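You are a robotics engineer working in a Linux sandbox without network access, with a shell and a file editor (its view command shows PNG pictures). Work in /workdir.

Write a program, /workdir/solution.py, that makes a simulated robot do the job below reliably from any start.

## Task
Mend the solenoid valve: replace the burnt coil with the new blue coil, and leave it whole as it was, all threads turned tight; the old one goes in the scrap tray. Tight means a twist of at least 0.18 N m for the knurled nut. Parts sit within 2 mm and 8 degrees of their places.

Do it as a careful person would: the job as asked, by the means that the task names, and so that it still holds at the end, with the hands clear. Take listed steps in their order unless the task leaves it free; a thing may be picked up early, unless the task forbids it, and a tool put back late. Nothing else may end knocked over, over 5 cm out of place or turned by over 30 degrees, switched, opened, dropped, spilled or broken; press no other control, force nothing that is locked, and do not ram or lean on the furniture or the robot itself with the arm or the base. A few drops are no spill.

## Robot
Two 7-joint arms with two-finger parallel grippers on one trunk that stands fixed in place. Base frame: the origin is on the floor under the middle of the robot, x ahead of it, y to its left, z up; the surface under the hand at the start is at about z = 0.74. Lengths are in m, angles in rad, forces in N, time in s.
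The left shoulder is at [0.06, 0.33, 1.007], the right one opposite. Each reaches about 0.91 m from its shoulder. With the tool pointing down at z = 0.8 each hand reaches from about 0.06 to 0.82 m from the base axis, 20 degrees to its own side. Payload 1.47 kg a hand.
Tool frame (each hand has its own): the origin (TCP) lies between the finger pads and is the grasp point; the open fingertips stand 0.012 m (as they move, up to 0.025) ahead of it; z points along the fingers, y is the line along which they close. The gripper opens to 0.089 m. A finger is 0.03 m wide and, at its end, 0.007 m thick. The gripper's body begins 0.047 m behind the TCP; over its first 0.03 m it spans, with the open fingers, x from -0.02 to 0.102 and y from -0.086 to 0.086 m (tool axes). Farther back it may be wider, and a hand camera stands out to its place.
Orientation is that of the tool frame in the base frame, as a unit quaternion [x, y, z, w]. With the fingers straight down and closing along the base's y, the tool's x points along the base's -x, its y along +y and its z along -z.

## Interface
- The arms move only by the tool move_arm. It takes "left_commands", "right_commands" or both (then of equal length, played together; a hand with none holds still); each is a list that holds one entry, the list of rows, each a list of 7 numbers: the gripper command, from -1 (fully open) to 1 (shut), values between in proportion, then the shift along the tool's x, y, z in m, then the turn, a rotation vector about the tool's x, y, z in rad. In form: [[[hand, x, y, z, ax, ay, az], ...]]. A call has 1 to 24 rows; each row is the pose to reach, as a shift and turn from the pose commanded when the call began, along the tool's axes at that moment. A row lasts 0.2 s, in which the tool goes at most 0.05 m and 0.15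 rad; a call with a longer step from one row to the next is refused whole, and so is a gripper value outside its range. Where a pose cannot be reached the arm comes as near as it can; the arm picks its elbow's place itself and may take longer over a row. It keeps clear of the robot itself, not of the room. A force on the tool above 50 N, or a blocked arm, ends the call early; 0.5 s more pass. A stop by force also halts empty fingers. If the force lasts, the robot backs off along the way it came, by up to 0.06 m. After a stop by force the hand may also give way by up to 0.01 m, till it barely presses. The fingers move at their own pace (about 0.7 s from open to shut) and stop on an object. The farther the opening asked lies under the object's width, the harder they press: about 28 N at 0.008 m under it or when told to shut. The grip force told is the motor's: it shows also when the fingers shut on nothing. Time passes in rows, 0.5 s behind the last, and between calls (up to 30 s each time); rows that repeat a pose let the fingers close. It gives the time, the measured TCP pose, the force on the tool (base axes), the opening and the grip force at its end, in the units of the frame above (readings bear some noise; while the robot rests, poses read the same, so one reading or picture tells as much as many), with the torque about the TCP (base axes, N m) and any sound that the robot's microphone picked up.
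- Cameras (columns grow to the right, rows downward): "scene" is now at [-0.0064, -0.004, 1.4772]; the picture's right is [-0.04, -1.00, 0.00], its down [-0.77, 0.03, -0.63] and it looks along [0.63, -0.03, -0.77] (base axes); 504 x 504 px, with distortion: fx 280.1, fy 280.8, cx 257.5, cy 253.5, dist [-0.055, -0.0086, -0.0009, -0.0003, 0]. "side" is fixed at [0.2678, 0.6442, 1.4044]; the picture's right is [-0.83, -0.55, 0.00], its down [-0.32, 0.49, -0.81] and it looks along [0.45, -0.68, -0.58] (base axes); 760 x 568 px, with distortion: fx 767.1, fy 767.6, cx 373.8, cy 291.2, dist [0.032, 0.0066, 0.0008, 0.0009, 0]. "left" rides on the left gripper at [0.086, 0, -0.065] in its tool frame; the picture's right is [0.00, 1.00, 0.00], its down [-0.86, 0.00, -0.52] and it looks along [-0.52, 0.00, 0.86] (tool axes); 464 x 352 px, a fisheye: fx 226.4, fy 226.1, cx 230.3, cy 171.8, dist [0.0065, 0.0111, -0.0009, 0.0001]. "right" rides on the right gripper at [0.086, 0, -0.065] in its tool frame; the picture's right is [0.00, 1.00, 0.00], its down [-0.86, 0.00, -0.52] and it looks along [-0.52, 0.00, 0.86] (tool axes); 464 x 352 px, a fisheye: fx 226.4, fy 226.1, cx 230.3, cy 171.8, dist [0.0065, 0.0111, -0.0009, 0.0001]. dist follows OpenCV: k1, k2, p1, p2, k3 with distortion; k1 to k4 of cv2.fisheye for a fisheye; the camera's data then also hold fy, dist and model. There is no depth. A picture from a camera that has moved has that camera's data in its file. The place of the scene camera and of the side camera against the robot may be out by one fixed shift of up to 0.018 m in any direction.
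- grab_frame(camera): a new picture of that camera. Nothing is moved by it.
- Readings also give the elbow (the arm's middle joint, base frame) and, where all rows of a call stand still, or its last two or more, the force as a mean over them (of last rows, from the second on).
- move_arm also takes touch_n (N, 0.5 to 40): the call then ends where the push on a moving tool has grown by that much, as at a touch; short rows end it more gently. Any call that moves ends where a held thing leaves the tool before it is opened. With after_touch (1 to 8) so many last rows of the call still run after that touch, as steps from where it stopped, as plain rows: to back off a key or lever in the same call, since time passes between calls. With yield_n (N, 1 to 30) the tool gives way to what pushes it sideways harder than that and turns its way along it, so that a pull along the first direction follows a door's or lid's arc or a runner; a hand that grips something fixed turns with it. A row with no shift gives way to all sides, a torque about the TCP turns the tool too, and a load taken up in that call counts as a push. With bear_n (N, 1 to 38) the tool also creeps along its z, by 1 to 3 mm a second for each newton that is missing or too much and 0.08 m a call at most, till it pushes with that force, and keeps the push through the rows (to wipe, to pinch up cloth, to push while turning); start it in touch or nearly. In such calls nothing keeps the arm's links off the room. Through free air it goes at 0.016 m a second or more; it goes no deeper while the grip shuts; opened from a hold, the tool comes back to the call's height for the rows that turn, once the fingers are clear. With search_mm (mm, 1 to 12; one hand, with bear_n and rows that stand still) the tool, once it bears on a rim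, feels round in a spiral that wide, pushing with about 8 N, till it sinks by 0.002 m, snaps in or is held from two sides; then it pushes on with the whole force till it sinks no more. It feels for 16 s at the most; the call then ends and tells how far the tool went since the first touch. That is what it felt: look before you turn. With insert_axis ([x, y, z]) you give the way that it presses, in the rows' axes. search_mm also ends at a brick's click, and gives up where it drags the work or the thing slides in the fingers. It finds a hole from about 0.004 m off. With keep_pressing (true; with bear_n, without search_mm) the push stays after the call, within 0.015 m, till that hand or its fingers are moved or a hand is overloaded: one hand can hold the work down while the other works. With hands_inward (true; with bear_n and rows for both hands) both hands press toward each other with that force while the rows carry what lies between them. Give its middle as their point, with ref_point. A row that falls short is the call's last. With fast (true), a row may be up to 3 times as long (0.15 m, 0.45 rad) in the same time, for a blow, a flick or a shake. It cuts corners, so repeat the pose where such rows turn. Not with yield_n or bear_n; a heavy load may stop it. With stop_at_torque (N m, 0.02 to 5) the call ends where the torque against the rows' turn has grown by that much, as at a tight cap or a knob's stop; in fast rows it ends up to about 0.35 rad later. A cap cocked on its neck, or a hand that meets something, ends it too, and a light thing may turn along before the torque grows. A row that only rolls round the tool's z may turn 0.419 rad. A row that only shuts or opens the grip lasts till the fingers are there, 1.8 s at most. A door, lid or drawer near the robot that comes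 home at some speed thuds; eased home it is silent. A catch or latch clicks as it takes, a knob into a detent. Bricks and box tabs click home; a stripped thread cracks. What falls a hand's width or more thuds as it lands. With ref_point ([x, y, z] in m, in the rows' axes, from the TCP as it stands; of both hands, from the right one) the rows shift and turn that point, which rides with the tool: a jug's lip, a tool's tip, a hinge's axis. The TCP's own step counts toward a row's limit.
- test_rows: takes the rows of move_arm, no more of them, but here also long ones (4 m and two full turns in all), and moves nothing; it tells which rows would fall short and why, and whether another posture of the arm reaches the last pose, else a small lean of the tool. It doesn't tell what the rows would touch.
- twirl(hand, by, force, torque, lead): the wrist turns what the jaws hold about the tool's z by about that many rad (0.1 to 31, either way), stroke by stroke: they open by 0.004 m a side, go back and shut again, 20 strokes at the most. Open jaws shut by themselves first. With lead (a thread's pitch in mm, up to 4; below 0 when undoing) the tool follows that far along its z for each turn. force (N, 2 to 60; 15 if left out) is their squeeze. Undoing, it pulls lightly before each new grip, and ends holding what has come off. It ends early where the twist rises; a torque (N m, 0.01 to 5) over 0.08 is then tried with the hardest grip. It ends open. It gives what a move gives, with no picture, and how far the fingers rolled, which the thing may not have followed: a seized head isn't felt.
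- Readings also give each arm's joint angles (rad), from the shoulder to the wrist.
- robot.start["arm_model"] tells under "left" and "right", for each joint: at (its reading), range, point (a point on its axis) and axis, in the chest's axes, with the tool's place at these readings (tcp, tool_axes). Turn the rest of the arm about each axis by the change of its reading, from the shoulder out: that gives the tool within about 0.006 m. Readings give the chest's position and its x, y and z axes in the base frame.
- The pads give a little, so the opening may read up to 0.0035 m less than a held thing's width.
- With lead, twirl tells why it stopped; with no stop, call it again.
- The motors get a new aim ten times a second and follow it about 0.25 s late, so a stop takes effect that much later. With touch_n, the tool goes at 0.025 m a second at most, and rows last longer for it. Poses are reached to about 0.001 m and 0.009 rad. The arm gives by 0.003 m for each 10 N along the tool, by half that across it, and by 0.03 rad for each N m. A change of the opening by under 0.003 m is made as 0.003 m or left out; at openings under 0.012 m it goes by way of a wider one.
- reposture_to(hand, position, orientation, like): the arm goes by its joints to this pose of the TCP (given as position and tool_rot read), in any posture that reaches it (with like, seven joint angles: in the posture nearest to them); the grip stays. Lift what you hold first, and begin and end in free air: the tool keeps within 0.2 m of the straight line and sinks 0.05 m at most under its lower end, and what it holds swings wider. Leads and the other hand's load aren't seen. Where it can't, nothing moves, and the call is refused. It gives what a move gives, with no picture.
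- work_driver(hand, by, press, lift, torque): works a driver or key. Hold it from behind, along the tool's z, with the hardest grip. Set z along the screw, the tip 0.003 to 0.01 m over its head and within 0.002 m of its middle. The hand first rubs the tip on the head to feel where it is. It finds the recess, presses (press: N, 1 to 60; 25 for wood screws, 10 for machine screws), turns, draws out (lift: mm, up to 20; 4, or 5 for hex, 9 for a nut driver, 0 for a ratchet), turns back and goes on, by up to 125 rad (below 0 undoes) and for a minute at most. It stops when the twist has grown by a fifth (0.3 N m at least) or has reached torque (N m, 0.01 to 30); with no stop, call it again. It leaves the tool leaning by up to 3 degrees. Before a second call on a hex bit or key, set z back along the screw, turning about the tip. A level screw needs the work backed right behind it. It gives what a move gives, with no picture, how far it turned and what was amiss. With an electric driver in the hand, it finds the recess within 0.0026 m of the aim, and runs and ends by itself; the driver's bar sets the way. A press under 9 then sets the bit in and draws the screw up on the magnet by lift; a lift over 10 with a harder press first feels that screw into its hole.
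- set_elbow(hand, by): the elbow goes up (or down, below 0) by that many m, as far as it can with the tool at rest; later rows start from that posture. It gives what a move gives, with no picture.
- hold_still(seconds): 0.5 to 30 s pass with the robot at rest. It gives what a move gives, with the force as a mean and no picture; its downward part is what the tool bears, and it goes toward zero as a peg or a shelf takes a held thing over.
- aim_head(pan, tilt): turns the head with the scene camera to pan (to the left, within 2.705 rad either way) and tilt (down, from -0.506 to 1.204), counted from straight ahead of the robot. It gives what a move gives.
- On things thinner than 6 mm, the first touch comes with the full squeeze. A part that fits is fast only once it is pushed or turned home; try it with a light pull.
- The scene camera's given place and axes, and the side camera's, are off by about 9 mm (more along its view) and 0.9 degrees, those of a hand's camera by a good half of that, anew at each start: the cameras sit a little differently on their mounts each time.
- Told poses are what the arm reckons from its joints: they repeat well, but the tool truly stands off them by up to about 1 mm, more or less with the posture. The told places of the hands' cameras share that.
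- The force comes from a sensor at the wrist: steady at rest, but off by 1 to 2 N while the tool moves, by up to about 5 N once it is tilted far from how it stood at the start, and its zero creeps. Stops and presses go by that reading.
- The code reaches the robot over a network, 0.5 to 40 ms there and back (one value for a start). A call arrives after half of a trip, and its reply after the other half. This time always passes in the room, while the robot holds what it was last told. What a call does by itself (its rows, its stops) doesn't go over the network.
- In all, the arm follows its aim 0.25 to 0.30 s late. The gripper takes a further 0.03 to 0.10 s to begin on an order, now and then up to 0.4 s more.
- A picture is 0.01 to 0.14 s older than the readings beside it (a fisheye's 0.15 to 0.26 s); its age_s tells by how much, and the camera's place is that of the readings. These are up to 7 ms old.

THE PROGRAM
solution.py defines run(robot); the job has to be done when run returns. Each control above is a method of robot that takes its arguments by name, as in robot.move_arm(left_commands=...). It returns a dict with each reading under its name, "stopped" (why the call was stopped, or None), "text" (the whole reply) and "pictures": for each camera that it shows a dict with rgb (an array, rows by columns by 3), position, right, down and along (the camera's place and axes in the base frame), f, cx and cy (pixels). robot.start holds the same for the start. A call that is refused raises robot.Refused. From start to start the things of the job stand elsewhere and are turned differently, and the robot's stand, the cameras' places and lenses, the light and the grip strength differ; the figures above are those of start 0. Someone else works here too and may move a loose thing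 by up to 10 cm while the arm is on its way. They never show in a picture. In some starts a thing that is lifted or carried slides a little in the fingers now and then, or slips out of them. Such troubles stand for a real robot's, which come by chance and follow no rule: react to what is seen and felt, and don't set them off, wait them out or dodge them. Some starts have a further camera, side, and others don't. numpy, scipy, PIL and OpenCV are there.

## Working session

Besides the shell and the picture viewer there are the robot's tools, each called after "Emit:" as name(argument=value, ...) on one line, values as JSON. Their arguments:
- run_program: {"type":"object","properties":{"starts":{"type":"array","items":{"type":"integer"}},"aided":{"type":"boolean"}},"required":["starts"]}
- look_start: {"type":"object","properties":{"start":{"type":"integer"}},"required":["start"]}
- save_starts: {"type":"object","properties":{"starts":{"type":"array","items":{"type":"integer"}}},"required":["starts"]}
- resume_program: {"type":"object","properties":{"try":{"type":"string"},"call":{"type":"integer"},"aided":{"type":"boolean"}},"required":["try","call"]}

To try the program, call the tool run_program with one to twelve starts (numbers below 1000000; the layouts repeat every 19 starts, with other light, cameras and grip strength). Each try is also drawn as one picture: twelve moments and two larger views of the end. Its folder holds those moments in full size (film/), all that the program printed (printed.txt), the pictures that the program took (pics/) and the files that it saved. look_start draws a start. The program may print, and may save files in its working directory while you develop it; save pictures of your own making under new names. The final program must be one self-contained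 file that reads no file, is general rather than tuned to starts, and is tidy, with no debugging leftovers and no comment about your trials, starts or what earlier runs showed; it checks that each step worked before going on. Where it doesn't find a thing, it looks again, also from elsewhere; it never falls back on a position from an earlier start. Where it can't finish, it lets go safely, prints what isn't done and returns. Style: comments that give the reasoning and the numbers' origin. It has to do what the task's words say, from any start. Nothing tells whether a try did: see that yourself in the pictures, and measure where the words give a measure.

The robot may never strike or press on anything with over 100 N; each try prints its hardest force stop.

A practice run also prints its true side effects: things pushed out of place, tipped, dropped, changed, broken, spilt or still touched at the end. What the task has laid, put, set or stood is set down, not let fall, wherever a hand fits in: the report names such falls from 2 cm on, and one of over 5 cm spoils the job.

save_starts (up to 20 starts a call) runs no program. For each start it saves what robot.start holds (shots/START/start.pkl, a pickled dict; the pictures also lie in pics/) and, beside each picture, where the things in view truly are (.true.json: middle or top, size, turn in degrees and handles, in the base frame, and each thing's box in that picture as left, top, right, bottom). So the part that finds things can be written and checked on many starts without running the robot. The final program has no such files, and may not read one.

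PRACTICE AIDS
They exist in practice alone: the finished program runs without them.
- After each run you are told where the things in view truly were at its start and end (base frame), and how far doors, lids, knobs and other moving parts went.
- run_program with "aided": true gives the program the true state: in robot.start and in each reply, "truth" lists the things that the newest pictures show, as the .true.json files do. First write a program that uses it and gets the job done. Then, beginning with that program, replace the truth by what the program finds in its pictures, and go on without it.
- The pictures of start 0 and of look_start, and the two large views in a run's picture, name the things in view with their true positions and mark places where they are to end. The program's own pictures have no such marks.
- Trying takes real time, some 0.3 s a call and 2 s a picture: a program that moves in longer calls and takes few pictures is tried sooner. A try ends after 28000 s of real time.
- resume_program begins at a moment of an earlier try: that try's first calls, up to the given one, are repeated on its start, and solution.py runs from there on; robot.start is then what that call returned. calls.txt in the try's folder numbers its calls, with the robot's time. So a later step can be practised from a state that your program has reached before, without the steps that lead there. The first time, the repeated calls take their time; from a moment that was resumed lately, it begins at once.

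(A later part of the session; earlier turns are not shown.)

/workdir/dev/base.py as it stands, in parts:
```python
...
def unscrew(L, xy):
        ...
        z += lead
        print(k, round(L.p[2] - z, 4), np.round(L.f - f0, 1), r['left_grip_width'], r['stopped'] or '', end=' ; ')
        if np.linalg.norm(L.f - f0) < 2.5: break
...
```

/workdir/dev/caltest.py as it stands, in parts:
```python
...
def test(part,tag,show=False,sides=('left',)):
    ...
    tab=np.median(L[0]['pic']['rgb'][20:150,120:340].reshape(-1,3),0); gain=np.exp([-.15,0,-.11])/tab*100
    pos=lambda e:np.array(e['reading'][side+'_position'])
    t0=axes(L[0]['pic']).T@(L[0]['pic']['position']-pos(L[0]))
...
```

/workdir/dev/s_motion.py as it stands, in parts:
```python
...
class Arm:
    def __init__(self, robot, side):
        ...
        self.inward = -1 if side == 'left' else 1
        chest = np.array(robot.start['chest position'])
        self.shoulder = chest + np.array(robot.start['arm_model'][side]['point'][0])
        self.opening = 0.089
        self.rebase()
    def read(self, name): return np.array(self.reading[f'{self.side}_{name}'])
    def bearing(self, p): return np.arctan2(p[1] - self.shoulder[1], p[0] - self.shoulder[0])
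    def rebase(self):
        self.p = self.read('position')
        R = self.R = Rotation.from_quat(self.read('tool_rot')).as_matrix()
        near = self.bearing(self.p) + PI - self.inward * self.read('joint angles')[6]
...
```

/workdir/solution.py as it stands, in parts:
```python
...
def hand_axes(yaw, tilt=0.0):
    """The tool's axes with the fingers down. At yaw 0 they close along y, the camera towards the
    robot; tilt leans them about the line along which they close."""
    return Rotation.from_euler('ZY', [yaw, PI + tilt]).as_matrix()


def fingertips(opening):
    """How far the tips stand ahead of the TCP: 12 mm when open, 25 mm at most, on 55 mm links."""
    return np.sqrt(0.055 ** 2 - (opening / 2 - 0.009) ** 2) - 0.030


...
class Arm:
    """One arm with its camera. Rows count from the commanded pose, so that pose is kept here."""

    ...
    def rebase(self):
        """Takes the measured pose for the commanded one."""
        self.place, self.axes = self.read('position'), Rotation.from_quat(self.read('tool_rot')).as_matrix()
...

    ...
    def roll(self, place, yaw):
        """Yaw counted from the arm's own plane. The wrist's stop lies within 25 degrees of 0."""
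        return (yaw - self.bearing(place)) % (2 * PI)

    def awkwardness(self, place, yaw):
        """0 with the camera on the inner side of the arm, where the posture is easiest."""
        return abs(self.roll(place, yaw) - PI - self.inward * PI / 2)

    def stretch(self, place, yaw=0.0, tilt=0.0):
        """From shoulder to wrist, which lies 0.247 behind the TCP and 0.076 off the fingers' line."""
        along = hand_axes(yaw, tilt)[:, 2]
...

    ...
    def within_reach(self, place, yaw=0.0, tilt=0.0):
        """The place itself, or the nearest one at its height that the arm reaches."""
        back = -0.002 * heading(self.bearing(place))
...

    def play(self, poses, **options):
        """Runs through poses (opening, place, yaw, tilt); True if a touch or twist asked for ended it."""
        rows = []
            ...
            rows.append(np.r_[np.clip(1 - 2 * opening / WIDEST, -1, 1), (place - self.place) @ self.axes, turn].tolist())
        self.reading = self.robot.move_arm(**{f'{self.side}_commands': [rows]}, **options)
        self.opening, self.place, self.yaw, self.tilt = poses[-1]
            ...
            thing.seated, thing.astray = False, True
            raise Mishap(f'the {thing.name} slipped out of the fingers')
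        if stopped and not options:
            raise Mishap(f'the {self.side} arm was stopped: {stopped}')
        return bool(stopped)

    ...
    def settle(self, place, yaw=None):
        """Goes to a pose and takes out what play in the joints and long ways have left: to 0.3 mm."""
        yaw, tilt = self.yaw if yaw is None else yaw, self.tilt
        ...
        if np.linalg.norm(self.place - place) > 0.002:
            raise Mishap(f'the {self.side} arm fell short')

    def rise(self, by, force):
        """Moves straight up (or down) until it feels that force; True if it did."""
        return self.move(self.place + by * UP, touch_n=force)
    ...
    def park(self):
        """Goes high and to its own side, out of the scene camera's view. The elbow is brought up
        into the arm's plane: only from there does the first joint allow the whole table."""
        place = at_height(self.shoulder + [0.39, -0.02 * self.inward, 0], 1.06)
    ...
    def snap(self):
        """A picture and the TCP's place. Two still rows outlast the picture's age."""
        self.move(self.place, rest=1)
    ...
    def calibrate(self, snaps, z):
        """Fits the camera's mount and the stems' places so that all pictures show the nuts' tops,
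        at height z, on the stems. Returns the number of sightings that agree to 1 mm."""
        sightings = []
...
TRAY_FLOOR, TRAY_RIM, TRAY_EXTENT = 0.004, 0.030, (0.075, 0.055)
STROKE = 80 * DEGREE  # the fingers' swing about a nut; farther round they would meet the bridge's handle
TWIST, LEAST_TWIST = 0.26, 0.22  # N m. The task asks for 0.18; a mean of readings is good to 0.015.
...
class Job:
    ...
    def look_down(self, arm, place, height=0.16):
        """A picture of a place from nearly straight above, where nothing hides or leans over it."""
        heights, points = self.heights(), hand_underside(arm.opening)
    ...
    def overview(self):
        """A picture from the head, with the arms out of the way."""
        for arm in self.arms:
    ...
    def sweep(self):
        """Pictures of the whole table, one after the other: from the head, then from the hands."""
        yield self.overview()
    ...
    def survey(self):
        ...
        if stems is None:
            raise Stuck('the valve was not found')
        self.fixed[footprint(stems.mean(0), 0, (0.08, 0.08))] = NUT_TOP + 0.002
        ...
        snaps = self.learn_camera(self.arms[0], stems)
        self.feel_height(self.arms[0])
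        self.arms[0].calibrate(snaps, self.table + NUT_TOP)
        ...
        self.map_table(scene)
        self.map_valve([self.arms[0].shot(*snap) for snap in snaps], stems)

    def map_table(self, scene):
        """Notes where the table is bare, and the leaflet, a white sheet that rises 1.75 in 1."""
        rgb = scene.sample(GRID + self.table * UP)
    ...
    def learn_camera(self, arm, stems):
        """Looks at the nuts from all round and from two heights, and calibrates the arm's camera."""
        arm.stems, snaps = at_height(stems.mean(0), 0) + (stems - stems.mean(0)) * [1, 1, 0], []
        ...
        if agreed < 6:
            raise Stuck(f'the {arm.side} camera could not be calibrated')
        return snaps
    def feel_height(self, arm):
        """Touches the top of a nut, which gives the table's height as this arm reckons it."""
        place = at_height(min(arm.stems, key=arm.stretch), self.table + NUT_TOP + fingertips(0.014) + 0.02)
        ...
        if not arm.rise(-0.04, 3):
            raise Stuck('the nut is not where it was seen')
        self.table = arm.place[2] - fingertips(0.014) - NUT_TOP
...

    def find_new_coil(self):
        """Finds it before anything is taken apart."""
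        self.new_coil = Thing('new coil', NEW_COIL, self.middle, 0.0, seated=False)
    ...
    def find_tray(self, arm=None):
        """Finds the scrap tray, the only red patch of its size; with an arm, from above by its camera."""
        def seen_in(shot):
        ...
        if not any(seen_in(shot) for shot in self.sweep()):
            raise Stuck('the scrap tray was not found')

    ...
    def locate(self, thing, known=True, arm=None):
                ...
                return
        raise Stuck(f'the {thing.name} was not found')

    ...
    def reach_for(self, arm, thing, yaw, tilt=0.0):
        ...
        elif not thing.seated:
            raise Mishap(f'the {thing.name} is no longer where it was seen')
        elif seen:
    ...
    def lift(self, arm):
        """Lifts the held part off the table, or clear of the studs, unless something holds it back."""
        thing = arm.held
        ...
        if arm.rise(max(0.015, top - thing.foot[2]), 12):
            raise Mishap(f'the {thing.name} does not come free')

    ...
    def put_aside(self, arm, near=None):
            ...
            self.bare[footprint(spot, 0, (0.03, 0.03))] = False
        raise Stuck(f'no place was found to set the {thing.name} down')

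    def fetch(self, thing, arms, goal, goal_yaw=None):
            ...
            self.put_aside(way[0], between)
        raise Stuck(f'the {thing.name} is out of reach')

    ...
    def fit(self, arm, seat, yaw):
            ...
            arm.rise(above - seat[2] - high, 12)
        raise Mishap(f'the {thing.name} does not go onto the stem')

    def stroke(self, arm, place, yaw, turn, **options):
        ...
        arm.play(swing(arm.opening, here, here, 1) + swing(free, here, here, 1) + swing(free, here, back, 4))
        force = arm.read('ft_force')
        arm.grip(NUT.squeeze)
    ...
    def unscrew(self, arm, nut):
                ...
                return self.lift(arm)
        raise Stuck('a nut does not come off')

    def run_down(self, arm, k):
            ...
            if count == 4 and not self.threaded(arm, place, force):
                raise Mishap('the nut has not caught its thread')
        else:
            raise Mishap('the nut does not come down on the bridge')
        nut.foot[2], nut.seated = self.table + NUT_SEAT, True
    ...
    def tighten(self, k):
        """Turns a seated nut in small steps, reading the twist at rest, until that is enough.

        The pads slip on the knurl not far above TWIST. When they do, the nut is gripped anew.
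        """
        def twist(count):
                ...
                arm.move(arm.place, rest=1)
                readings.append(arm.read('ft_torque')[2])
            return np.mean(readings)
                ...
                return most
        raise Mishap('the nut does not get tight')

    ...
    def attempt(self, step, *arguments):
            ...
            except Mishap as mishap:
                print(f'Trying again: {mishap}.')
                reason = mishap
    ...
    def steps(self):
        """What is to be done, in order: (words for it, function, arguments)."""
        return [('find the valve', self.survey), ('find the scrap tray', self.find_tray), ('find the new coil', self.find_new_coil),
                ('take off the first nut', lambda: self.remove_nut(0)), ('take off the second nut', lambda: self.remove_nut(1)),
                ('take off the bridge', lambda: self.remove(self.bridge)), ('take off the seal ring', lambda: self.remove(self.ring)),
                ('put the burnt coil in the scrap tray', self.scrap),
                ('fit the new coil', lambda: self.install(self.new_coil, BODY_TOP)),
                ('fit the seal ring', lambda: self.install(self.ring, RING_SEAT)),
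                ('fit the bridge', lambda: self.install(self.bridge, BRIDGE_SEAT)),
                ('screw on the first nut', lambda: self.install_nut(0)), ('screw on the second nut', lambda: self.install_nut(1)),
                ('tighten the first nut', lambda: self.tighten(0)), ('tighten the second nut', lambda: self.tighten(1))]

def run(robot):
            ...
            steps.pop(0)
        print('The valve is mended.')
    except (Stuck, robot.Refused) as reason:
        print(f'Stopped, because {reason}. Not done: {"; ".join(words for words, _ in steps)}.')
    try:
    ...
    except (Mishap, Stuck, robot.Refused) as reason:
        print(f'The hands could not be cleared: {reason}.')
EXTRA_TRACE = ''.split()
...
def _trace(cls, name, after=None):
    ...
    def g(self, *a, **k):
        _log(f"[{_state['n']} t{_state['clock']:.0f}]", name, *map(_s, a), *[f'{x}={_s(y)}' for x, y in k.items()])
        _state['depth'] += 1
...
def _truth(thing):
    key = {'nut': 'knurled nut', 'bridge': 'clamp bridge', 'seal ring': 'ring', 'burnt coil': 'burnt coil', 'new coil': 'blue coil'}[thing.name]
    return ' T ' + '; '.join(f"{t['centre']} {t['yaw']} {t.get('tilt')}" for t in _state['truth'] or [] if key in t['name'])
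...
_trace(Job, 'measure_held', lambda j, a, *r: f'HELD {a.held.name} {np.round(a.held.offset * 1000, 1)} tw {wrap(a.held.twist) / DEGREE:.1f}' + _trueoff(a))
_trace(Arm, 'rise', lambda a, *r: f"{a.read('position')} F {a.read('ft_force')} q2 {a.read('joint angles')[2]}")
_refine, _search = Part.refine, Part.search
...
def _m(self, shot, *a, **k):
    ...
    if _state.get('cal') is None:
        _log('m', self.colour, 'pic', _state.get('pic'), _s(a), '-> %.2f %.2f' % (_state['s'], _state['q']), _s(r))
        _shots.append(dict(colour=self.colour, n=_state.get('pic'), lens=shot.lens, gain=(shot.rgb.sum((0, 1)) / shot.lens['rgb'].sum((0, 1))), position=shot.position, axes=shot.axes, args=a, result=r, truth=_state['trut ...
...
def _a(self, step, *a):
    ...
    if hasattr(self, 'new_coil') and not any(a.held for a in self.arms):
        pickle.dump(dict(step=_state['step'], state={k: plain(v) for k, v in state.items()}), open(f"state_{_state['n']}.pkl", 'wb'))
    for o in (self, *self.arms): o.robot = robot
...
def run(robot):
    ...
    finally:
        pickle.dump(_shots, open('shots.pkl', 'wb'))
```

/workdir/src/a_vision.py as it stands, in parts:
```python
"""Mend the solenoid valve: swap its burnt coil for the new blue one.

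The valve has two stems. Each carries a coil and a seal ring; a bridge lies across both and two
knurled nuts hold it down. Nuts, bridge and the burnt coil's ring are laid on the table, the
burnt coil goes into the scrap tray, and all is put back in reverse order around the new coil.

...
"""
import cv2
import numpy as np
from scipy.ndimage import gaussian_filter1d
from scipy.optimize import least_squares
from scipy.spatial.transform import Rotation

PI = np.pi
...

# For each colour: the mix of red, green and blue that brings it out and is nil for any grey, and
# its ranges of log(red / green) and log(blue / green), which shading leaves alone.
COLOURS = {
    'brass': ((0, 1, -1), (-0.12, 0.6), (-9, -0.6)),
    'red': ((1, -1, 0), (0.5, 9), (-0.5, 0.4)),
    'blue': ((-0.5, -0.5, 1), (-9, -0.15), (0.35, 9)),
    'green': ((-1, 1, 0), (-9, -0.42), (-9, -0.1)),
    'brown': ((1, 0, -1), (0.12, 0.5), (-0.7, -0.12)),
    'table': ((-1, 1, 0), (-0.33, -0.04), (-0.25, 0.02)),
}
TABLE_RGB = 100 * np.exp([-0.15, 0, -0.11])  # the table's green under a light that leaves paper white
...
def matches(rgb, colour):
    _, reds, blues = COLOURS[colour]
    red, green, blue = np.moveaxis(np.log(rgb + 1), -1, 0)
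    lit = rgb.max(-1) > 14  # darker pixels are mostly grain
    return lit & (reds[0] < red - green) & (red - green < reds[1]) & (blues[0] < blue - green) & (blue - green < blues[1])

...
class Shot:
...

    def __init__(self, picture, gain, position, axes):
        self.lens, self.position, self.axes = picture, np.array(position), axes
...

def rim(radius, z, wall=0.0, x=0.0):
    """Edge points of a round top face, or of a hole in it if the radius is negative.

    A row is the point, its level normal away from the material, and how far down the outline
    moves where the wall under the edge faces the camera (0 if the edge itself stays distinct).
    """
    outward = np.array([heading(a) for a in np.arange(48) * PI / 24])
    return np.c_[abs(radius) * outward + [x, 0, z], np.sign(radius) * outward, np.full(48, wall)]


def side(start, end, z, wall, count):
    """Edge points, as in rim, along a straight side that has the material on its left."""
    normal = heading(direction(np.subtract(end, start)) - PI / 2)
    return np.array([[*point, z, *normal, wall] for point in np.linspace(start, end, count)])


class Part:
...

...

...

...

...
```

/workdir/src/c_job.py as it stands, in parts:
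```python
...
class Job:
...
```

```bash
cd /workdir && mkdir -p old && cp -r src old/src_v1 && python3 - <<'EOF'
s=open('src/a_vision.py').read()
head=s[:s.index('def rim(radius')]
head=head.replace('''import cv2
import numpy as np
from scipy.ndimage import gaussian_filter1d
from scipy.optimize import least_squares
from scipy.spatial.transform import Rotation
''','''from collections import namedtuple
from itertools import product

import cv2
import numpy as np
from scipy import ndimage
from scipy.optimize import least_squares, minimize
from scipy.spatial import ConvexHull
from scipy.spatial.transform import Rotation
''')
head=head.replace('''# For each colour: the mix of red, green and blue that brings it out and is nil for any grey, and
# its ranges of log(red / green) and log(blue / green), which shading leaves alone.
COLOURS = {
    'brass': ((0, 1, -1), (-0.12, 0.6), (-9, -0.6)),
    'red': ((1, -1, 0), (0.5, 9), (-0.5, 0.4)),
    'blue': ((-0.5, -0.5, 1), (-9, -0.15), (0.35, 9)),
    'green': ((-1, 1, 0), (-9, -0.42), (-9, -0.1)),
    'brown': ((1, 0, -1), (0.12, 0.5), (-0.7, -0.12)),
    'table': ((-1, 1, 0), (-0.33, -0.04), (-0.25, 0.02)),
}''','''# For each colour: a mix of red, green and blue that is high for it but not for grey or the table;
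# its ranges of log(red / green) and log(blue / green), which shading leaves alone; its brightest green.
COLOURS = {
    'brass': ((0, 1, -1), (-0.12, 0.6), (-9, -0.6), 999),
    'red': ((1, -1, 0), (0.5, 9), (-0.5, 0.4), 999),
    'blue': ((-0.5, -0.5, 1), (-9, -0.15), (0.35, 9), 999),
    'green': ((-1.3, 1, -0.1), (-9, -0.42), (-9, -0.1), 999),
    'brown': ((1, -0.6, -0.6), (0.08, 0.5), (-0.6, -0.03), 80),
    'table': ((-1, 1, 0), (-0.33, -0.04), (-0.25, 0.02), 999),
}''')
head=head.replace('''    _, reds, blues = COLOURS[colour]
    red, green, blue = np.moveaxis(np.log(rgb + 1), -1, 0)
    lit = rgb.max(-1) > 14  # darker pixels are mostly grain
''','''    _, reds, blues, brightest = COLOURS[colour]
    red, green, blue = np.moveaxis(np.log(rgb + 1), -1, 0)
    lit = (rgb.max(-1) > 14) & (rgb[..., 1] < brightest)  # darker pixels are mostly grain
''')
tail='''def rim(radius, z, wall=0.0, x=0.0):
    """Edge points of a round top face, or of a hole in it if the radius is negative.

    A row is the point, its level normal away from the material, and how far down the outline
    moves where the wall under the edge faces the camera (0 if the edge itself stays distinct).
    """
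    outward = np.array([heading(a) for a in np.arange(48) * PI / 24])
    return np.c_[abs(radius) * outward + [x, 0, z], np.sign(radius) * outward, np.full(48, wall)]


def side(start, end, z, wall, count):
    """Edge points, as in rim, along a straight side that has the material on its left."""
    normal = heading(direction(np.subtract(end, start)) - PI / 2)
    return np.array([[*point, z, *normal, wall] for point in np.linspace(start, end, count)])


def cylinder(radius, zs):
    return np.array([at_height(radius * heading(a), z) for a in np.arange(16) * PI / 8 for z in zs])


def box(xs, ys, zs):
    return np.array(list(product(xs, ys, zs)))


class Part:
    """What a kind of part looks like and where it can be held, in its own axes.

    Their origin is its foot, the middle of its underside.
    """

    def __init__(self, colour, edges, solids, period, tips, grips, pinch=0.008):
        self.colour, self.edges, self.solids = colour, np.vstack(edges), solids
        self.period = period  # the turn after which it looks the same; 0 if it is round
        self.tips = tips  # the fingertips' height when it stands upright and is held by its first grip
        self.grips = grips  # (point, line along which the fingers close or None for any diameter, width)
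        self.pinch = pinch  # how far under its width the jaws are sent; from 8 mm on they press hardest
        self.width, self.face = grips[0][2], self.edges[0, 2]  # it is found by the face at that height
        lattice = np.mgrid[-0.06:0.06:0.002, -0.02:0.021:0.002, 0:0.05:0.002].reshape(3, -1).T
        inside = [np.all(np.c_[lattice, np.ones(len(lattice))] @ ConvexHull(solid).equations.T < 1e-6, axis=1) for solid in solids]
        self.points = np.vstack([lattice[np.any(inside, axis=0)], *solids])
        self.middle, self.radius = self.points.mean(0), np.linalg.norm(self.points[:, :2], axis=1).max()

    def outline(self, shot, foot, yaw):
        points, normals = foot + self.edges[:, :3] @ spin(yaw).T, self.edges[:, 3:6] @ spin(yaw).T
        facing = np.sum((shot.position - points) * normals, axis=1) > 0
        return points - np.outer(facing * self.edges[:, 6], UP), normals

    def search(self, shot, foot, span, yaws):
        """The best match of the upright part's outline within span of foot, to 1 mm: (score, foot, yaw)."""
        z, step = foot[2] + self.face, 0.001
        half = int(1.1 * self.radius / step) + 15
        n = int(span / step) + half
        i, j = np.mgrid[-n:n + 1, -n:n + 1]
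        rgb = shot.sample(at_height(foot, z) + step * np.dstack([i, j, 0 * i]))
        level, mask = np.maximum(tint(rgb, self.colour), 0), matches(rgb, self.colour).astype(np.float32)
        best = (-np.inf, foot, yaws[0])
        for yaw in yaws:
            points, normals = self.outline(shot, foot, yaw)
            inner, outer = bands = np.zeros((2, 2 * half + 1, 2 * half + 1), np.float32)
            for band, shift in zip(bands, (-0.0015, 0.0015)):
                index = np.rint((shot.onto(points + shift * normals, z) - foot)[:, :2] / step).astype(int) + half
                np.add.at(band, tuple(np.clip(index, 0, 2 * half).T), 1 / len(index))
            inside, outside, share = (cv2.matchTemplate(image, band, cv2.TM_CCORR)
                                      for image, band in ((level, inner), (level, outer), (mask, inner)))
            score = share * (inside - outside) / (inside + 0.01)
            a, b = np.unravel_index(score.argmax(), score.shape)
            if score[a, b] > best[0]:
                best = (score[a, b], foot + step * np.array([a + half - n, b + half - n, 0]), yaw)
        return best

    def refine(self, shot, foot, yaw, may_turn):
        """Fits the outline to the picture's edges: (share of it that fits, foot, yaw)."""
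        steps, rows = np.linspace(-0.003, 0.003, 61), np.arange(len(self.edges))
        swell = 0.0  # sharpening and glare move all edges outward or inward alike
        stiffness = np.array([0.01, 0.01, 0.0003 if may_turn else 100, 1]) ** 2
        for reach in (0.0015, 0.001, 0.0007, 0.0007):
            points, normals = self.outline(shot, foot, yaw)
            rgb = shot.sample(points[:, None] + normals[:, None] * (steps + swell)[:, None])
            level = tint(rgb, self.colour)
            fall = -ndimage.gaussian_filter1d(level, 3, axis=1, order=1)
            edge = np.argmax(fall * np.exp(-(steps / reach) ** 2 / 8), axis=1)
            inner, outer = (rows, np.maximum(edge - 12, 0)), (rows, np.minimum(edge + 12, 60))
            contrast = (level[inner] - level[outer]) / max(np.median(level[:, 15]), 0.005)
            distinct = matches(rgb[inner], self.colour) * np.clip(2 * contrast, 0, 1)
            # How far each edge point moves along its normal with x, y, yaw and swell.
            effect = np.c_[normals[:, :2], np.cross(points - foot, normals)[:, 2], 1 + 0 * rows]
            change = np.zeros(4)
            for _ in range(6):
                weight = distinct / (1 + (2 * (steps[edge] - effect @ change) / reach) ** 2) ** 2
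                change = np.linalg.solve(effect.T * weight @ effect + np.diag(stiffness),
                                         effect.T * weight @ steps[edge] - stiffness * [0, 0, 0, swell])
            foot, yaw, swell = foot + at_height(change, 0), yaw + change[2], swell + change[3]
        return weight.mean(), foot, yaw

    def measure(self, shot, foot, yaw, span, swing=0.0):
        """The upright part within span and swing of a guess, at the guess's height; None if there is none."""
        count = int(min(swing, self.period / 2) / (4 * DEGREE))
        score, foot, yaw = self.search(shot, foot, span, yaw + 4 * DEGREE * np.arange(-count, count + 1))
        share, foot, yaw = self.refine(shot, foot, yaw, count > 0)
        return Sighting(foot, yaw, score * share) if score > 0.3 and share > 0.2 else None

    def measure_height(self, shot, foot, yaw):
        """As measure, for a part that is on the upright line through foot, at a height within 15 mm.

        Seen at a slant, a change of height looks like a shift towards the camera or away from it.
        """
        for span in (0.015, 0.003, 0.003):
            seen = self.measure(shot, foot, yaw, span)
            if not seen:
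                return None
            sight = foot + self.face * UP - shot.position
            foot = foot - UP * sight[2] * (seen.foot - foot) @ sight / (sight[:2] @ sight[:2]) * UP
        return seen

    def find_pose(self, shots, middle):
        """Any pose near middle, by how well the part covers its colour in all shots: (overlap, foot, axes)."""
        windows = []
        for shot in shots:
            zoom = 32 * np.linalg.norm(middle - shot.position) / (shot.lens['f'] * (self.radius + 0.004))
            origin = 48 - zoom * shot.pixels(middle)
            rgb = cv2.warpAffine(shot.rgb, np.c_[zoom * np.eye(2), origin], (96, 96))
            windows.append((shot, zoom, origin, ndimage.binary_fill_holes(ndimage.binary_closing(matches(rgb, self.colour), iterations=2))))

        def pose(change, seed):  # a unit is 1 mm or 0.05 rad
            axes = Rotation.from_rotvec(0.05 * change[3:]).as_matrix() @ seed
            return middle + 0.001 * change[:3] - axes @ self.middle, axes

        def misfit(change, seed):
            (foot, axes), overlaps = pose(change, seed), []
            for shot, zoom, origin, mask in windows:
                drawn = np.zeros((96, 96), np.uint8)
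                for solid in self.solids:
                    corners = np.int32(16 * (zoom * shot.pixels(foot + solid @ axes.T) + origin))
                    cv2.fillConvexPoly(drawn, cv2.convexHull(corners), 1, shift=4)
                overlaps.append(np.sum(mask & drawn) / max(np.sum(mask | drawn), 1))
            return 1 - np.mean(overlaps)

        def improve(change, seed, rounds):
            simplex = change + np.vstack([np.zeros(6), 4 * np.eye(6)])
            found = minimize(misfit, change, (seed,), 'Nelder-Mead', options=dict(initial_simplex=simplex, maxfev=rounds))
            return found.fun, found.x, seed

        # Each face of a cube may be the one that is up; the best yaws for each are followed further.
        fits = []
        for face in Rotation.from_rotvec(PI / 2 * np.array([(0, 0, 0), (2, 0, 0), (1, 0, 0), (-1, 0, 0), (0, 1, 0), (0, -1, 0)])).as_matrix():
            seeds = sorted((spin(yaw) @ face for yaw in np.arange(24) * PI / 12), key=lambda seed: misfit(np.zeros(6), seed))
            fits += [improve(np.zeros(6), seed, 120) for seed in seeds[:2]]
        fits = [improve(change, seed, 300) for _, change, seed in sorted(fits, key=lambda fit: fit[0])[:4]]
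        least, change, seed = min(fits, key=lambda fit: fit[0])
        return 1 - least, *pose(change, seed)


Sighting = namedtuple('Sighting', 'foot yaw quality')


def coil(colour):
    """A coil is 39 mm across, less the chamfer of its top; its connector points along its own x."""
    connector = [side((0.021, -0.008), (0.031, -0.008), 0.019, 0.017, 12), side((0.031, 0.008), (0.021, 0.008), 0.019, 0.017, 12),
                 side((0.0325, -0.006), (0.0325, 0.006), 0.019, 0.017, 8)]
    return Part(colour, [rim(0.0184, 0.042), rim(-0.0074, 0.042), *connector],
                [cylinder(0.0195, (0, 0.042)), box((0.018, 0.0325), (-0.008, 0.008), (0.002, 0.019))],
                2 * PI, 0.024, [((0, 0, z), None, 0.039) for z in (0.021, 0.031, 0.011)])


def bridge():
    """Its plate is 112 by 34 mm; the handle hides the middle of the long sides."""
    half = [rim(-0.005, 0.005, x=STEM_GAP / 2), side((0.018, -0.017), (0.048, -0.017), 0.005, 0.005, 12),
            side((0.056, -0.009), (0.056, 0.009), 0.005, 0.005, 12), side((0.048, 0.017), (0.018, 0.017), 0.005, 0.005, 12)]
    return Part('red', half + [edges * [-1, -1, 1, -1, -1, 1, 1] for edges in half],
                [box((-0.056, 0.056), (-0.017, 0.017), (0, 0.005)), box((-0.007, 0.007), (-0.017, 0.017), (0.005, 0.023))], PI, 0.008,
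                [((0, y, 0.016), (1, 0, 0), 0.014) for y in (0, -0.01, 0.01)] + [((x, 0, 0.0025), (0, 1, 0), 0.034) for x in (0, -0.035, 0.035)])


# A nut stands on a narrow collar under its knurl. The rubber ring is pinched lightly, so that it stays round.
NUT = Part('brass', [rim(0.0135, 0.016), rim(-0.0046, 0.016)], [cylinder(0.014, (0.004, 0.016)), cylinder(0.009, (0, 0.004))],
           0, 0.003, [((0, 0, 0.010), None, 0.028)])
UPTURNED_NUT = Part('brass', [rim(-0.0046, 0.016), rim(0.0088, 0.016), rim(0.0135, 0.012)], NUT.solids, 0, 0.003, NUT.grips)
RING = Part('green', [rim(0.0135, 0.005, 0.004), rim(-0.007, 0.005)], [cylinder(0.0135, (0, 0.005))],
            0, 0.0008, [((0, 0, 0.0025), None, 0.028)], pinch=0.0025)
BRIDGE, NEW_COIL, OLD_COIL = bridge(), coil('blue'), coil('brown')

# The stack on a stem, from the body up.
RING_SEAT = BODY_TOP + NEW_COIL.face
BRIDGE_SEAT = RING_SEAT + RING.face
NUT_SEAT = BRIDGE_SEAT + BRIDGE.face
NUT_TOP = NUT_SEAT + NUT.face


''' + s[s.index('def find_nuts'):]
tail=tail.replace("foot = foot - UP * sight[2] * (seen.foot - foot) @ sight / (sight[:2] @ sight[:2]) * UP","foot = foot - UP * sight[2] * ((seen.foot - foot) @ sight) / (sight[:2] @ sight[:2])")
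open('src/a_vision.py','w').write(head+tail)
EOF
cat > src/b_motion.py <<'EOF'


# ---------------------------------------------------------------------------------- moving

WIDEST = 0.089
NEAREST, REACH = 0.26, 0.638  # of Arm.stretch; the elbow is straight at 0.649


def hand_axes(yaw, tilt=0.0):
    """The tool's axes with the fingers down. At yaw 0 they close along y, the camera towards the
    robot. Tilt turns them about the line along which they close; above 0 it raises the camera."""
    cos, sin = np.cos(tilt), np.sin(tilt)
    return spin(yaw) @ [[-cos, 0, -sin], [0, 1, 0], [sin, 0, -cos]]


def fingertips(opening):
    """How far the tips stand ahead of the TCP: 12 mm when open, 25 mm at most, on 55 mm links."""
    return np.sqrt(0.055 ** 2 - (opening / 2 - 0.009) ** 2) - 0.030


def finger_points(opening):
    """Points, in the tool's axes, of the fingers and their links."""
    tip, inner = fingertips(opening), opening / 2
    profile = [(inner, tip), (inner + 0.007, tip), (inner, tip - 0.012), (inner + 0.013, tip - 0.012), (inner, tip - 0.025),
               *((y, tip - 0.04) for y in inner + np.linspace(0.015, 0.035, 4))]
    return np.array([(x, y * sign, z) for x in np.linspace(-0.015, 0.015, 7) for y, z in profile for sign in (-1, 1)])


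# The gripper's body with its camera, as the maker gives it, and the wrist behind it.
BODY_POINTS = np.vstack([box(np.linspace(-0.02, 0.102, 16), np.linspace(-0.086, 0.086, 22), [-0.047]),
                         box((-0.02, 0.102), np.linspace(-0.086, 0.086, 12), [-0.077]), cylinder(0.05, np.linspace(-0.08, -0.24, 7))])


class Arm:
    """One arm with its camera. Rows count from the commanded pose, so that pose is kept here."""

    def __init__(self, robot, side):
        self.robot, self.side, self.reading = robot, side, robot.start
        self.inward = -1 if side == 'left' else 1
        self.shoulder = np.array(robot.start['chest position']) + robot.start['arm_model'][side]['point'][0]
        self.opening, self.parked = WIDEST, False
        self.held = self.held_width = self.offset = self.turn = None  # see attach
        self.gain = self.stems = None
        picture = robot.start['pictures'][side]
        # The camera's place from the TCP and the turn to add to its told axes, both in those axes.
        self.told_mount = np.r_[told_axes(picture).T @ (picture['position'] - self.read('position')), 0, 0, 0]
        self.mount = self.told_mount
        self.rebase()

    def read(self, name):
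        return np.array(self.reading[f'{self.side}_{name}'])

    def set_pose(self, place, axes):
        self.place, self.axes = place, axes
        if self.held:
            self.held.foot, self.held.axes = place + axes @ self.offset, axes @ self.turn

    def rebase(self):
        """Takes the measured pose for the commanded one."""
        self.set_pose(self.read('position'), Rotation.from_quat(self.read('tool_rot')).as_matrix())
        by_wrist = self.bearing(self.place) + PI - self.inward * self.read('joint angles')[6]
        self.yaw = by_wrist + wrap(direction(self.axes[:, 1]) - PI / 2 - by_wrist)
        self.tilt = np.arctan2(self.axes[2, 0], -self.axes[2, 2])

    def attach(self, thing):
        """From now on the thing rides with the hand: notes its foot and its axes in the tool's axes."""
        self.held, self.held_width = thing, self.read('grip_width')
        self.offset, self.turn = (thing.foot - self.place) @ self.axes, self.axes.T @ thing.axes

    def points(self):
        """The hand and what it holds, in the tool's axes."""
        load = [self.offset + self.held.part.points[::-9] @ self.turn.T] if self.held else []
        return np.vstack([finger_points(self.opening), BODY_POINTS, *load])

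    def bearing(self, place):
        return direction(place - self.shoulder)

    def roll(self, place, yaw):
        """Yaw counted from the arm's own plane. The wrist's stop lies within 25 degrees of 0."""
        return (yaw - self.bearing(place)) % (2 * PI)

    def unwound(self, place, yaw):
        """The same yaw, counted so that turning to it does not cross the wrist's stop."""
        return self.bearing(place) + self.roll(place, yaw)

    def awkwardness(self, place, yaw):
        """0 with the camera on the inner side of the arm, where the posture is easiest."""
        return abs(self.roll(place, yaw) - PI - self.inward * PI / 2)

    def stretch(self, place, yaw=0.0, tilt=0.0):
        """From shoulder to wrist, which lies 0.247 behind the TCP and 0.076 off the fingers' line."""
        span = (place - self.shoulder) @ hand_axes(yaw, tilt)
        return np.hypot(span[..., 2] - 0.247, np.hypot(span[..., 0], span[..., 1]) - 0.076)

    def reaches(self, place, yaw, tilt=0.0):
        """Only in the arm's own plane can the wrist tilt the hand by more than 30 degrees."""
        free_roll = 141 if abs(tilt) < 31 * DEGREE else 25
        return NEAREST <= self.stretch(place, yaw, tilt) <= REACH and abs(self.roll(place, yaw) - PI) <= free_roll * DEGREE

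    def within_reach(self, place, yaw=0.0, tilt=0.0):
        """The place itself, or the nearest one at its height that the arm reaches."""
        for _ in range(300):
            stretch = self.stretch(place, yaw, tilt)
            if NEAREST <= stretch <= REACH:
                break
            place = place + 0.002 * np.sign(NEAREST - stretch) * heading(self.bearing(place))
        return place

    def play(self, poses, **options):
        """Runs through poses (opening, place, yaw, tilt); True if a touch or twist asked for ended it."""
        rows = []
        for opening, place, yaw, tilt in poses:
            turn = Rotation.from_matrix(self.axes.T @ hand_axes(yaw, tilt)).as_rotvec()
            rows.append(np.r_[np.clip(1 - 2 * opening / WIDEST, -1, 1), (place - self.place) @ self.axes, turn].tolist())
        self.reading = self.robot.move_arm(**{f'{self.side}_commands': [rows]}, **options)
        self.opening, place, self.yaw, self.tilt = poses[-1]
        self.set_pose(place, hand_axes(self.yaw, self.tilt))
        self.parked, stopped = False, self.reading['stopped']
        if stopped or 'bear_n' in options:
            self.rebase()
        if self.held and (self.read('grip_width') < self.held_width - 0.0015 or 'left the tool' in (stopped or '')):
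            thing, self.held = self.held, None
            raise thing.went_astray('slipped out of the fingers')
        if stopped and not options:
            raise Mishap(f'the {self.side} arm was stopped')
        return bool(stopped)

    def follow(self, stations, rest=0, **options):
        """Goes straight from one pose (x, y, z, yaw, tilt) to the next, in rows of at most 40 mm
        and 0.135 rad, and stays at the last for rest rows."""
        steps = [np.r_[self.place, self.yaw, self.tilt]]
        for station in stations:
            way = station - steps[-1]
            count = int(max(np.linalg.norm(way[:3]) / 0.04, np.linalg.norm(way[3:]) / 0.135)) + 1
            steps += list(np.linspace(steps[-1], station, count + 1)[1:])
        poses = [(self.opening, step[:3], step[3], step[4]) for step in steps[1:] + rest * steps[-1:]]
        return any(self.play(poses[k:k + 24], **options) for k in range(0, len(poses), 24))

    def move(self, place, yaw=None, tilt=None, **options):
        return self.follow([np.r_[place, self.yaw if yaw is None else yaw, self.tilt if tilt is None else tilt]], **options)

    def settle(self, place, yaw, tilt=0.0):
        """Goes to a pose and takes out what play in the joints and long ways have left: to 0.3 mm."""
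        for _ in range(4):
            self.move(place, yaw, tilt, rest=2)
            self.rebase()
            if np.linalg.norm(self.place - place) < 0.0003 and np.hypot(self.yaw - yaw, self.tilt - tilt) < 0.005:
                return
        if np.linalg.norm(self.place - place) > 0.002:
            raise Mishap(f'the {self.side} arm fell short')

    def rise(self, by, force):
        """Moves straight up (or down) until it feels that force; True if it did."""
        return self.move(self.place + by * UP, touch_n=force)

    def grip(self, opening):
        self.play([(opening, self.place, self.yaw, self.tilt)])

    def park(self):
        """Goes high and to its own side, out of the scene camera's view. The elbow is brought up
        into the arm's plane: only from there does the first joint allow the whole table."""
        place = at_height(self.shoulder + [0.39, -0.02 * self.inward, 0], 1.06)
        turn = Rotation.from_matrix(hand_axes(self.bearing(place) + PI + self.inward * PI / 2))
        self.reading = self.robot.reposture_to(hand=self.side, position=place.tolist(), orientation=turn.as_quat().tolist(),
                                               like=[-0.05, -0.30, 0, 2.08, 0, 1.36, -PI / 2])
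        self.rebase()
        self.parked = True

    def snap(self):
        """A picture and the TCP's place. Two still rows outlast the picture's age."""
        self.move(self.place, rest=1)
        self.rebase()
        picture = self.robot.grab_frame(camera=self.side)['pictures'][self.side]
        if self.gain is None:
            self.gain = white_balance(picture['rgb'][20:150, 60:-60])
        return picture, self.place

    def camera(self, picture, place, mount):
        axes = told_axes(picture)
        return place + axes @ mount[:3], axes @ Rotation.from_rotvec(mount[3:]).as_matrix()

    def shot(self, picture, place):
        return Shot(picture, self.gain, *self.camera(picture, place, self.mount))

    def look(self):
        return self.shot(*self.snap())

    def calibrate(self, snaps, z):
        """Fits the camera's mount and the stems' places so that all pictures show the nuts' tops,
        at height z, on the stems. Returns the number of sightings that agree to 1 mm."""
        sightings = []
        for picture, place in snaps:
            shot = self.shot(picture, place)
            for k, stem in enumerate(self.stems):
                seen = NUT.measure(shot, at_height(stem, z - NUT.face), 0.0, 0.025)
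                if seen:
                    sightings.append((picture, place, k, (seen.foot + NUT.face * UP - shot.position) @ shot.axes))

        def misses(unknowns):
            found = []
            for picture, place, k, sight in sightings:
                position, axes = self.camera(picture, place, unknowns[:6])
                sight = axes @ sight
                found.append((position + sight * (z - position[2]) / sight[2])[:2] - unknowns[6:].reshape(2, 2)[k])
            return np.reshape(found, (-1, 2))

        def residuals(unknowns):
            # Each term is divided by its likely error; the mount's is the one the maker states.
            return np.r_[misses(unknowns).ravel() / 0.0003, (unknowns[:6] - self.told_mount) / np.repeat([0.006, 0.01], 3),
                         (apart(unknowns[6:8], unknowns[8:]) - STEM_GAP) / 0.0002]

        best = least_squares(residuals, np.r_[self.mount, self.stems[:, :2].ravel()], loss='soft_l1', x_scale=0.001).x
        self.mount, self.stems = best[:6], np.c_[best[6:].reshape(2, 2), [0, 0]]
        return np.sum(np.linalg.norm(misses(best), axis=1) < 0.001)
EOF
python3 - <<'EOF'
exec(open('/workdir/src/a_vision.py').read()+open('/workdir/src/b_motion.py').read())
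print(np.abs(hand_axes(0.7,0.4)-Rotation.from_euler('ZY',[0.7,PI+0.4]).as_matrix()).max(), hand_axes(0,0.4)[:,0], hand_axes(0,0.4)[:,2])
for p in (NUT,RING,BRIDGE,NEW_COIL): print(len(p.points),p.middle,p.radius,p.face)
EOF
```

```text
2.7755575615628914e-16 [-0.92106099  0.          0.38941834] [-0.38941834  0.         -0.92106099]
1229 [3.63882597e-17 1.00921667e-19 8.89829129e-03] 0.014000000000000002 0.016
443 [4.46407396e-19 1.68381737e-19 2.03611738e-03] 0.0135 0.005
3994 [ 3.29658267e-19 -1.73732947e-21  5.24286430e-03] 0.05852349955359813 0.005
7071 [ 2.15924197e-03 -1.65842606e-19  2.00780653e-02] 0.033470135942359126 0.042
```

```bash
cd /workdir && cat > src/c_bench.py <<'EOF'


# ---------------------------------------------------------------------------------- the bench

TRAY_FLOOR, TRAY_RIM, TRAY_EXTENT = 0.004, 0.030, np.array([0.075, 0.055])
ALL_ROUND = np.arange(24) * 15 * DEGREE
LOOKOUTS = [np.array([x, y, 0]) for x, y in ((0.62, 0.1), (0.62, -0.2), (0.42, -0.15), (0.42, 0.15), (0.58, 0.38))]


class Thing:
    """One part of the valve and what is known of its pose."""

    def __init__(self, name, part, shares, level):
        self.name, self.part = name, part
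        self.shares, self.level = np.array(shares), level  # its seat: a mix of the stems' places, and a height
        self.foot, self.axes = np.zeros(3), np.eye(3)
        self.seated = False
        self.lost = False  # it may lie anywhere, and any way up

    @property
    def yaw(self):
        return direction(self.axes[:, 0])

    @property
    def upright(self):
        return self.axes[2, 2] > np.cos(20 * DEGREE)

    def points(self):
        return self.foot + self.part.points @ self.axes.T

    def stand(self, foot, yaw):
        self.foot, self.axes = foot, spin(yaw)

    def turn_over(self):
        """Takes it to lie the other way up, with its first grip where it was."""
        self.foot = self.foot + 2 * self.axes @ self.part.grips[0][0]
        self.axes = self.axes * [1, -1, -1]

    def went_astray(self, how):
        self.seated, self.lost = False, True
        return Mishap(f'the {self.name} {how}')


def footprint(middle, yaw, extent):
    """The grid's cells that a box covers."""
    along, across, _ = np.moveaxis(np.abs((GRID - at_height(middle, 0)) @ spin(yaw)), -1, 0)
    return (along < extent[0]) & (across < extent[1])


class Bench:
    """Knows what stands where, finds it with the cameras, and moves the hands over it."""

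    def __init__(self, robot):
        self.robot = robot
        self.arms = [Arm(robot, 'left'), Arm(robot, 'right')]
        self.table = 0.74  # as the task gives it, until a touch tells it better
        self.scene_gain, self.scene_shift = None, np.zeros(3)
        self.leaflet, self.valve = np.zeros((2, *GRID.shape[:2]))  # heights of what does not move
        self.bare = np.ones(GRID.shape[:2], bool)
        self.things, self.tray = [], None

    def relief(self, things):
        """A map of how high these things stand over the table."""
        heights = np.zeros(GRID.shape[:2])
        for points in map(Thing.points, things):
            np.maximum.at(heights, cells(points), points[:, 2] - self.table)
        return heights

    def heights(self, without=None):
        """A map of how high all stands that is known and in no hand."""
        held = [arm.held for arm in self.arms]
        heights = self.relief([thing for thing in self.things if thing is not without and thing not in held])
        if self.tray:
            rim_cells = footprint(*self.tray, TRAY_EXTENT + 0.002) & ~footprint(*self.tray, TRAY_EXTENT - 0.007)
            heights = np.maximum(heights, TRAY_RIM * rim_cells)
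        return np.max([ndimage.maximum_filter(heights, 3), self.leaflet, self.valve], axis=0)

    def clearance(self, heights, points, place, yaw, tilt=0.0):
        """How far points that ride with the tool are above the map at a pose."""
        points = place + points @ hand_axes(yaw, tilt).T
        return np.min(points[:, 2] - self.table - heights[cells(points)])

    def airspace(self):
        """A map of the heights that a moving hand keeps: 12 mm beside and 15 mm above all that is
        known, and above a coil anywhere, since someone may have moved one."""
        return np.maximum(ndimage.maximum_filter(self.heights(), 11) + 0.015, NEW_COIL.face + 0.008)

    def travel(self, arm, place, yaw, tilt=0.0):
        """Takes the hand up as far as the way needs, then across and down as soon as it can: the
        lower a part is carried, the less harm a slip does."""
        for other in self.arms:
            if other is not arm:
                self.park(other)
        start, end = np.r_[arm.place, arm.yaw, arm.tilt], np.r_[place, arm.unwound(place, yaw), tilt]
        legs = int(max(apart(start, end) / 0.03, np.linalg.norm(end[3:] - start[3:]) / 0.125)) + 1
        way = np.linspace(start, end, 3 * legs + 1)
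        for pose in way[1:-1]:
            pose[4] = np.clip(pose[4], -arm.most_tilt(pose[:3], pose[3]), arm.most_tilt(pose[:3], pose[3]))
        airspace, points = self.airspace(), arm.points()
        needed = [pose[2] - self.clearance(airspace, points, pose[:3], *pose[3:]) for pose in way]
        stations = []
        for k in range(0, len(way), 3):
            spot = at_height(way[k], max(way[k, 2], *needed[max(k - 3, 0):]))
            stations.append(np.r_[arm.within_reach(spot, *way[k, 3:]), way[k, 3:]])
        arm.follow(stations + [end] * (np.linalg.norm(stations[-1] - end) > 1e-6))

    def park(self, arm):
        if not arm.parked:
            arm.move(arm.within_reach(at_height(arm.place, max(arm.place[2], self.table + 0.18)), arm.yaw, arm.tilt))
            arm.move(arm.within_reach(at_height(arm.place - 0.08 * heading(arm.bearing(arm.place)), self.table + 0.28)), tilt=0.0)
            arm.park()

    def nearest(self, place):
        return min(self.arms, key=lambda arm: arm.stretch(place))

    # ------------------------------------------------------------------------------ looking

    def lookout(self, arm, airspace, place, height, yaw):
        """The nearest place to one at that height where the hand may be."""
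        spot = arm.within_reach(at_height(place, self.table + height))
        return arm.within_reach(spot - min(self.clearance(airspace, arm.points(), spot, yaw), 0) * UP)

    def look_down(self, arm, place, height=0.16):
        """A picture of a place from nearly straight above, where nothing hides or leans over it."""
        airspace, poses = self.airspace(), []
        for yaw in ALL_ROUND:
            wanted = at_height(place + 0.06 * heading(yaw), self.table + height)  # the camera is 86 mm out
            spot = self.lookout(arm, airspace, wanted, height, yaw)
            if arm.reaches(spot, yaw):
                effort = abs(arm.unwound(spot, yaw) - arm.yaw) + arm.awkwardness(spot, yaw)
                poses.append((100 * np.linalg.norm(spot - wanted) + effort, tuple(spot), yaw))
        _, spot, yaw = min(poses)
        self.travel(arm, np.array(spot), yaw)
        return arm.look()

    def look_round(self, arm, place, height):
        """Pictures of a place from four sides."""
        airspace, shots = self.airspace(), []
        yaws = arm.bearing(place) + DEGREE * np.array([55, 138, 222, 305])
        for yaw in yaws if arm.roll(arm.place, arm.yaw) < PI else yaws[::-1]:
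            self.travel(arm, self.lookout(arm, airspace, place - 0.02 * heading(yaw), height, yaw), yaw)
            shots.append(arm.look())
        return shots

    def overview(self):
        """A picture from the head, with the arms out of the way."""
        for arm in self.arms:
            self.park(arm)
        picture = self.robot.grab_frame(camera='scene')['pictures']['scene']
        pose = picture['position'] + self.scene_shift, told_axes(picture)
        if self.scene_gain is None:
            self.scene_gain = white_balance(Shot(picture, 1, *pose).sample(GRID[40:200, 120:400] + self.table * UP))
        return Shot(picture, self.scene_gain, *pose)

    def sweep(self, first=None):
        """Pictures of the whole table, one after the other: from the head, then from the hands."""
        yield first or self.overview()
        for place in LOOKOUTS:
            yield self.look_down(self.nearest(at_height(place, self.table)), place, 0.26)

    # ------------------------------------------------------------------------------ getting to know the bench

    def survey(self):
        """Finds the valve, calibrates both hand cameras on it, and maps it."""
        for arm in self.arms:
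            arm.grip(WIDEST)
            arm.park()
        scene = self.overview()
        self.map_table(scene)
        stems = next((tops for shot in self.sweep(scene) if (tops := find_nuts(shot, self.table + NUT_TOP)) is not None), None)
        if stems is None:
            raise Stuck('the valve was not found')
        self.valve = NUT_TOP * footprint(stems.mean(0), 0, (0.04, 0.08))
        self.arms.sort(key=lambda arm: arm.stretch(stems.mean(0)))
        arm = self.arms[0]
        snaps = self.learn_camera(arm, stems)
        self.feel_height(arm)
        arm.calibrate(snaps, self.table + NUT_TOP)
        self.learn_camera(self.arms[1], arm.stems)
        self.middle = at_height(arm.stems.mean(0), self.table)
        seen = find_nuts(scene, self.table + NUT_TOP)
        if seen is not None:
            self.scene_shift = at_height(self.middle - seen.mean(0), 0)
        scene.position += self.scene_shift
        self.map_table(scene)
        self.map_valve(arm, [arm.shot(*snap) for snap in snaps])

    def map_table(self, scene):
        """Notes where the table is bare, and the leaflet, a white sheet that rises 1.75 in 1."""
        rgb = scene.sample(GRID + self.table * UP)
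        white = (rgb.min(-1) > 125).astype(np.uint8)
        self.bare = matches(rgb, 'table') & (white == 0)
        white = cv2.morphologyEx(white, cv2.MORPH_CLOSE, np.ones((9, 9), np.uint8))
        white = cv2.morphologyEx(white, cv2.MORPH_OPEN, np.ones((33, 33), np.uint8))
        sheet = np.zeros_like(white)
        for contour in cv2.findContours(white, cv2.RETR_EXTERNAL, cv2.CHAIN_APPROX_SIMPLE)[0]:
            if GRID[contour[..., 1].max(), 0, 0] > 0.9:  # it stands at the back
                cv2.fillConvexPoly(sheet, cv2.convexHull(contour), 1)
        self.leaflet = np.minimum(1.75 * CELL * ndimage.distance_transform_edt(ndimage.maximum_filter(sheet, 5)), 0.28)

    def learn_camera(self, arm, stems):
        """Looks at the nuts from all round and from two heights, and calibrates the arm's camera."""
        arm.stems, snaps = stems * [1, 1, 0], []
        for height, roll in ((0.22, 40), (0.155, 40), (0.155, 115), (0.155, 200), (0.155, 295), (0.22, 250), (0.22, 130), (0.16, 75)):
            place = arm.within_reach(at_height(arm.stems.mean(0), self.table + height))
            self.travel(arm, place, arm.bearing(place) - arm.inward * roll * DEGREE)
            snaps.append(arm.snap())
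            if len(snaps) == 1 and (seen := find_nuts(arm.shot(*snaps[0]), self.table + NUT_TOP)) is not None:
                arm.stems = seen
            agreed = arm.calibrate(snaps, self.table + NUT_TOP)
        if agreed < 6:
            raise Mishap(f'the {arm.side} camera could not be calibrated')
        return snaps

    def nut_yaw(self, arm):
        """The hand's yaw at a nut: the fingers close across the line of the stems."""
        line, place = direction(arm.stems[1] - arm.stems[0]), arm.stems.mean(0)
        return arm.unwound(place, min((line, line + PI), key=lambda yaw: arm.awkwardness(place, yaw)))

    def feel_height(self, arm):
        """Touches the top of a nut, which gives the table's height as this arm reckons it."""
        opening = NUT.width / 2
        place = at_height(min(arm.stems, key=arm.stretch), self.table + NUT_TOP + fingertips(opening) + 0.02)
        arm.grip(opening)
        self.travel(arm, place, self.nut_yaw(arm))
        arm.settle(place, arm.yaw)
        if not arm.rise(-0.04, 3):
            raise Mishap('the nut is not where it was seen')
        self.table = arm.place[2] - fingertips(opening) - NUT_TOP
        arm.move(place)
        arm.grip(WIDEST)

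    def map_valve(self, arm, shots):
        """Tells the burnt coil, and the way that the connectors point, by where it is brownest."""
        def warmth(stem, yaw, distance, z):
            points = at_height(stem, self.table + BODY_TOP) + box([distance], np.linspace(-0.005, 0.005, 5), [z]) @ spin(yaw).T
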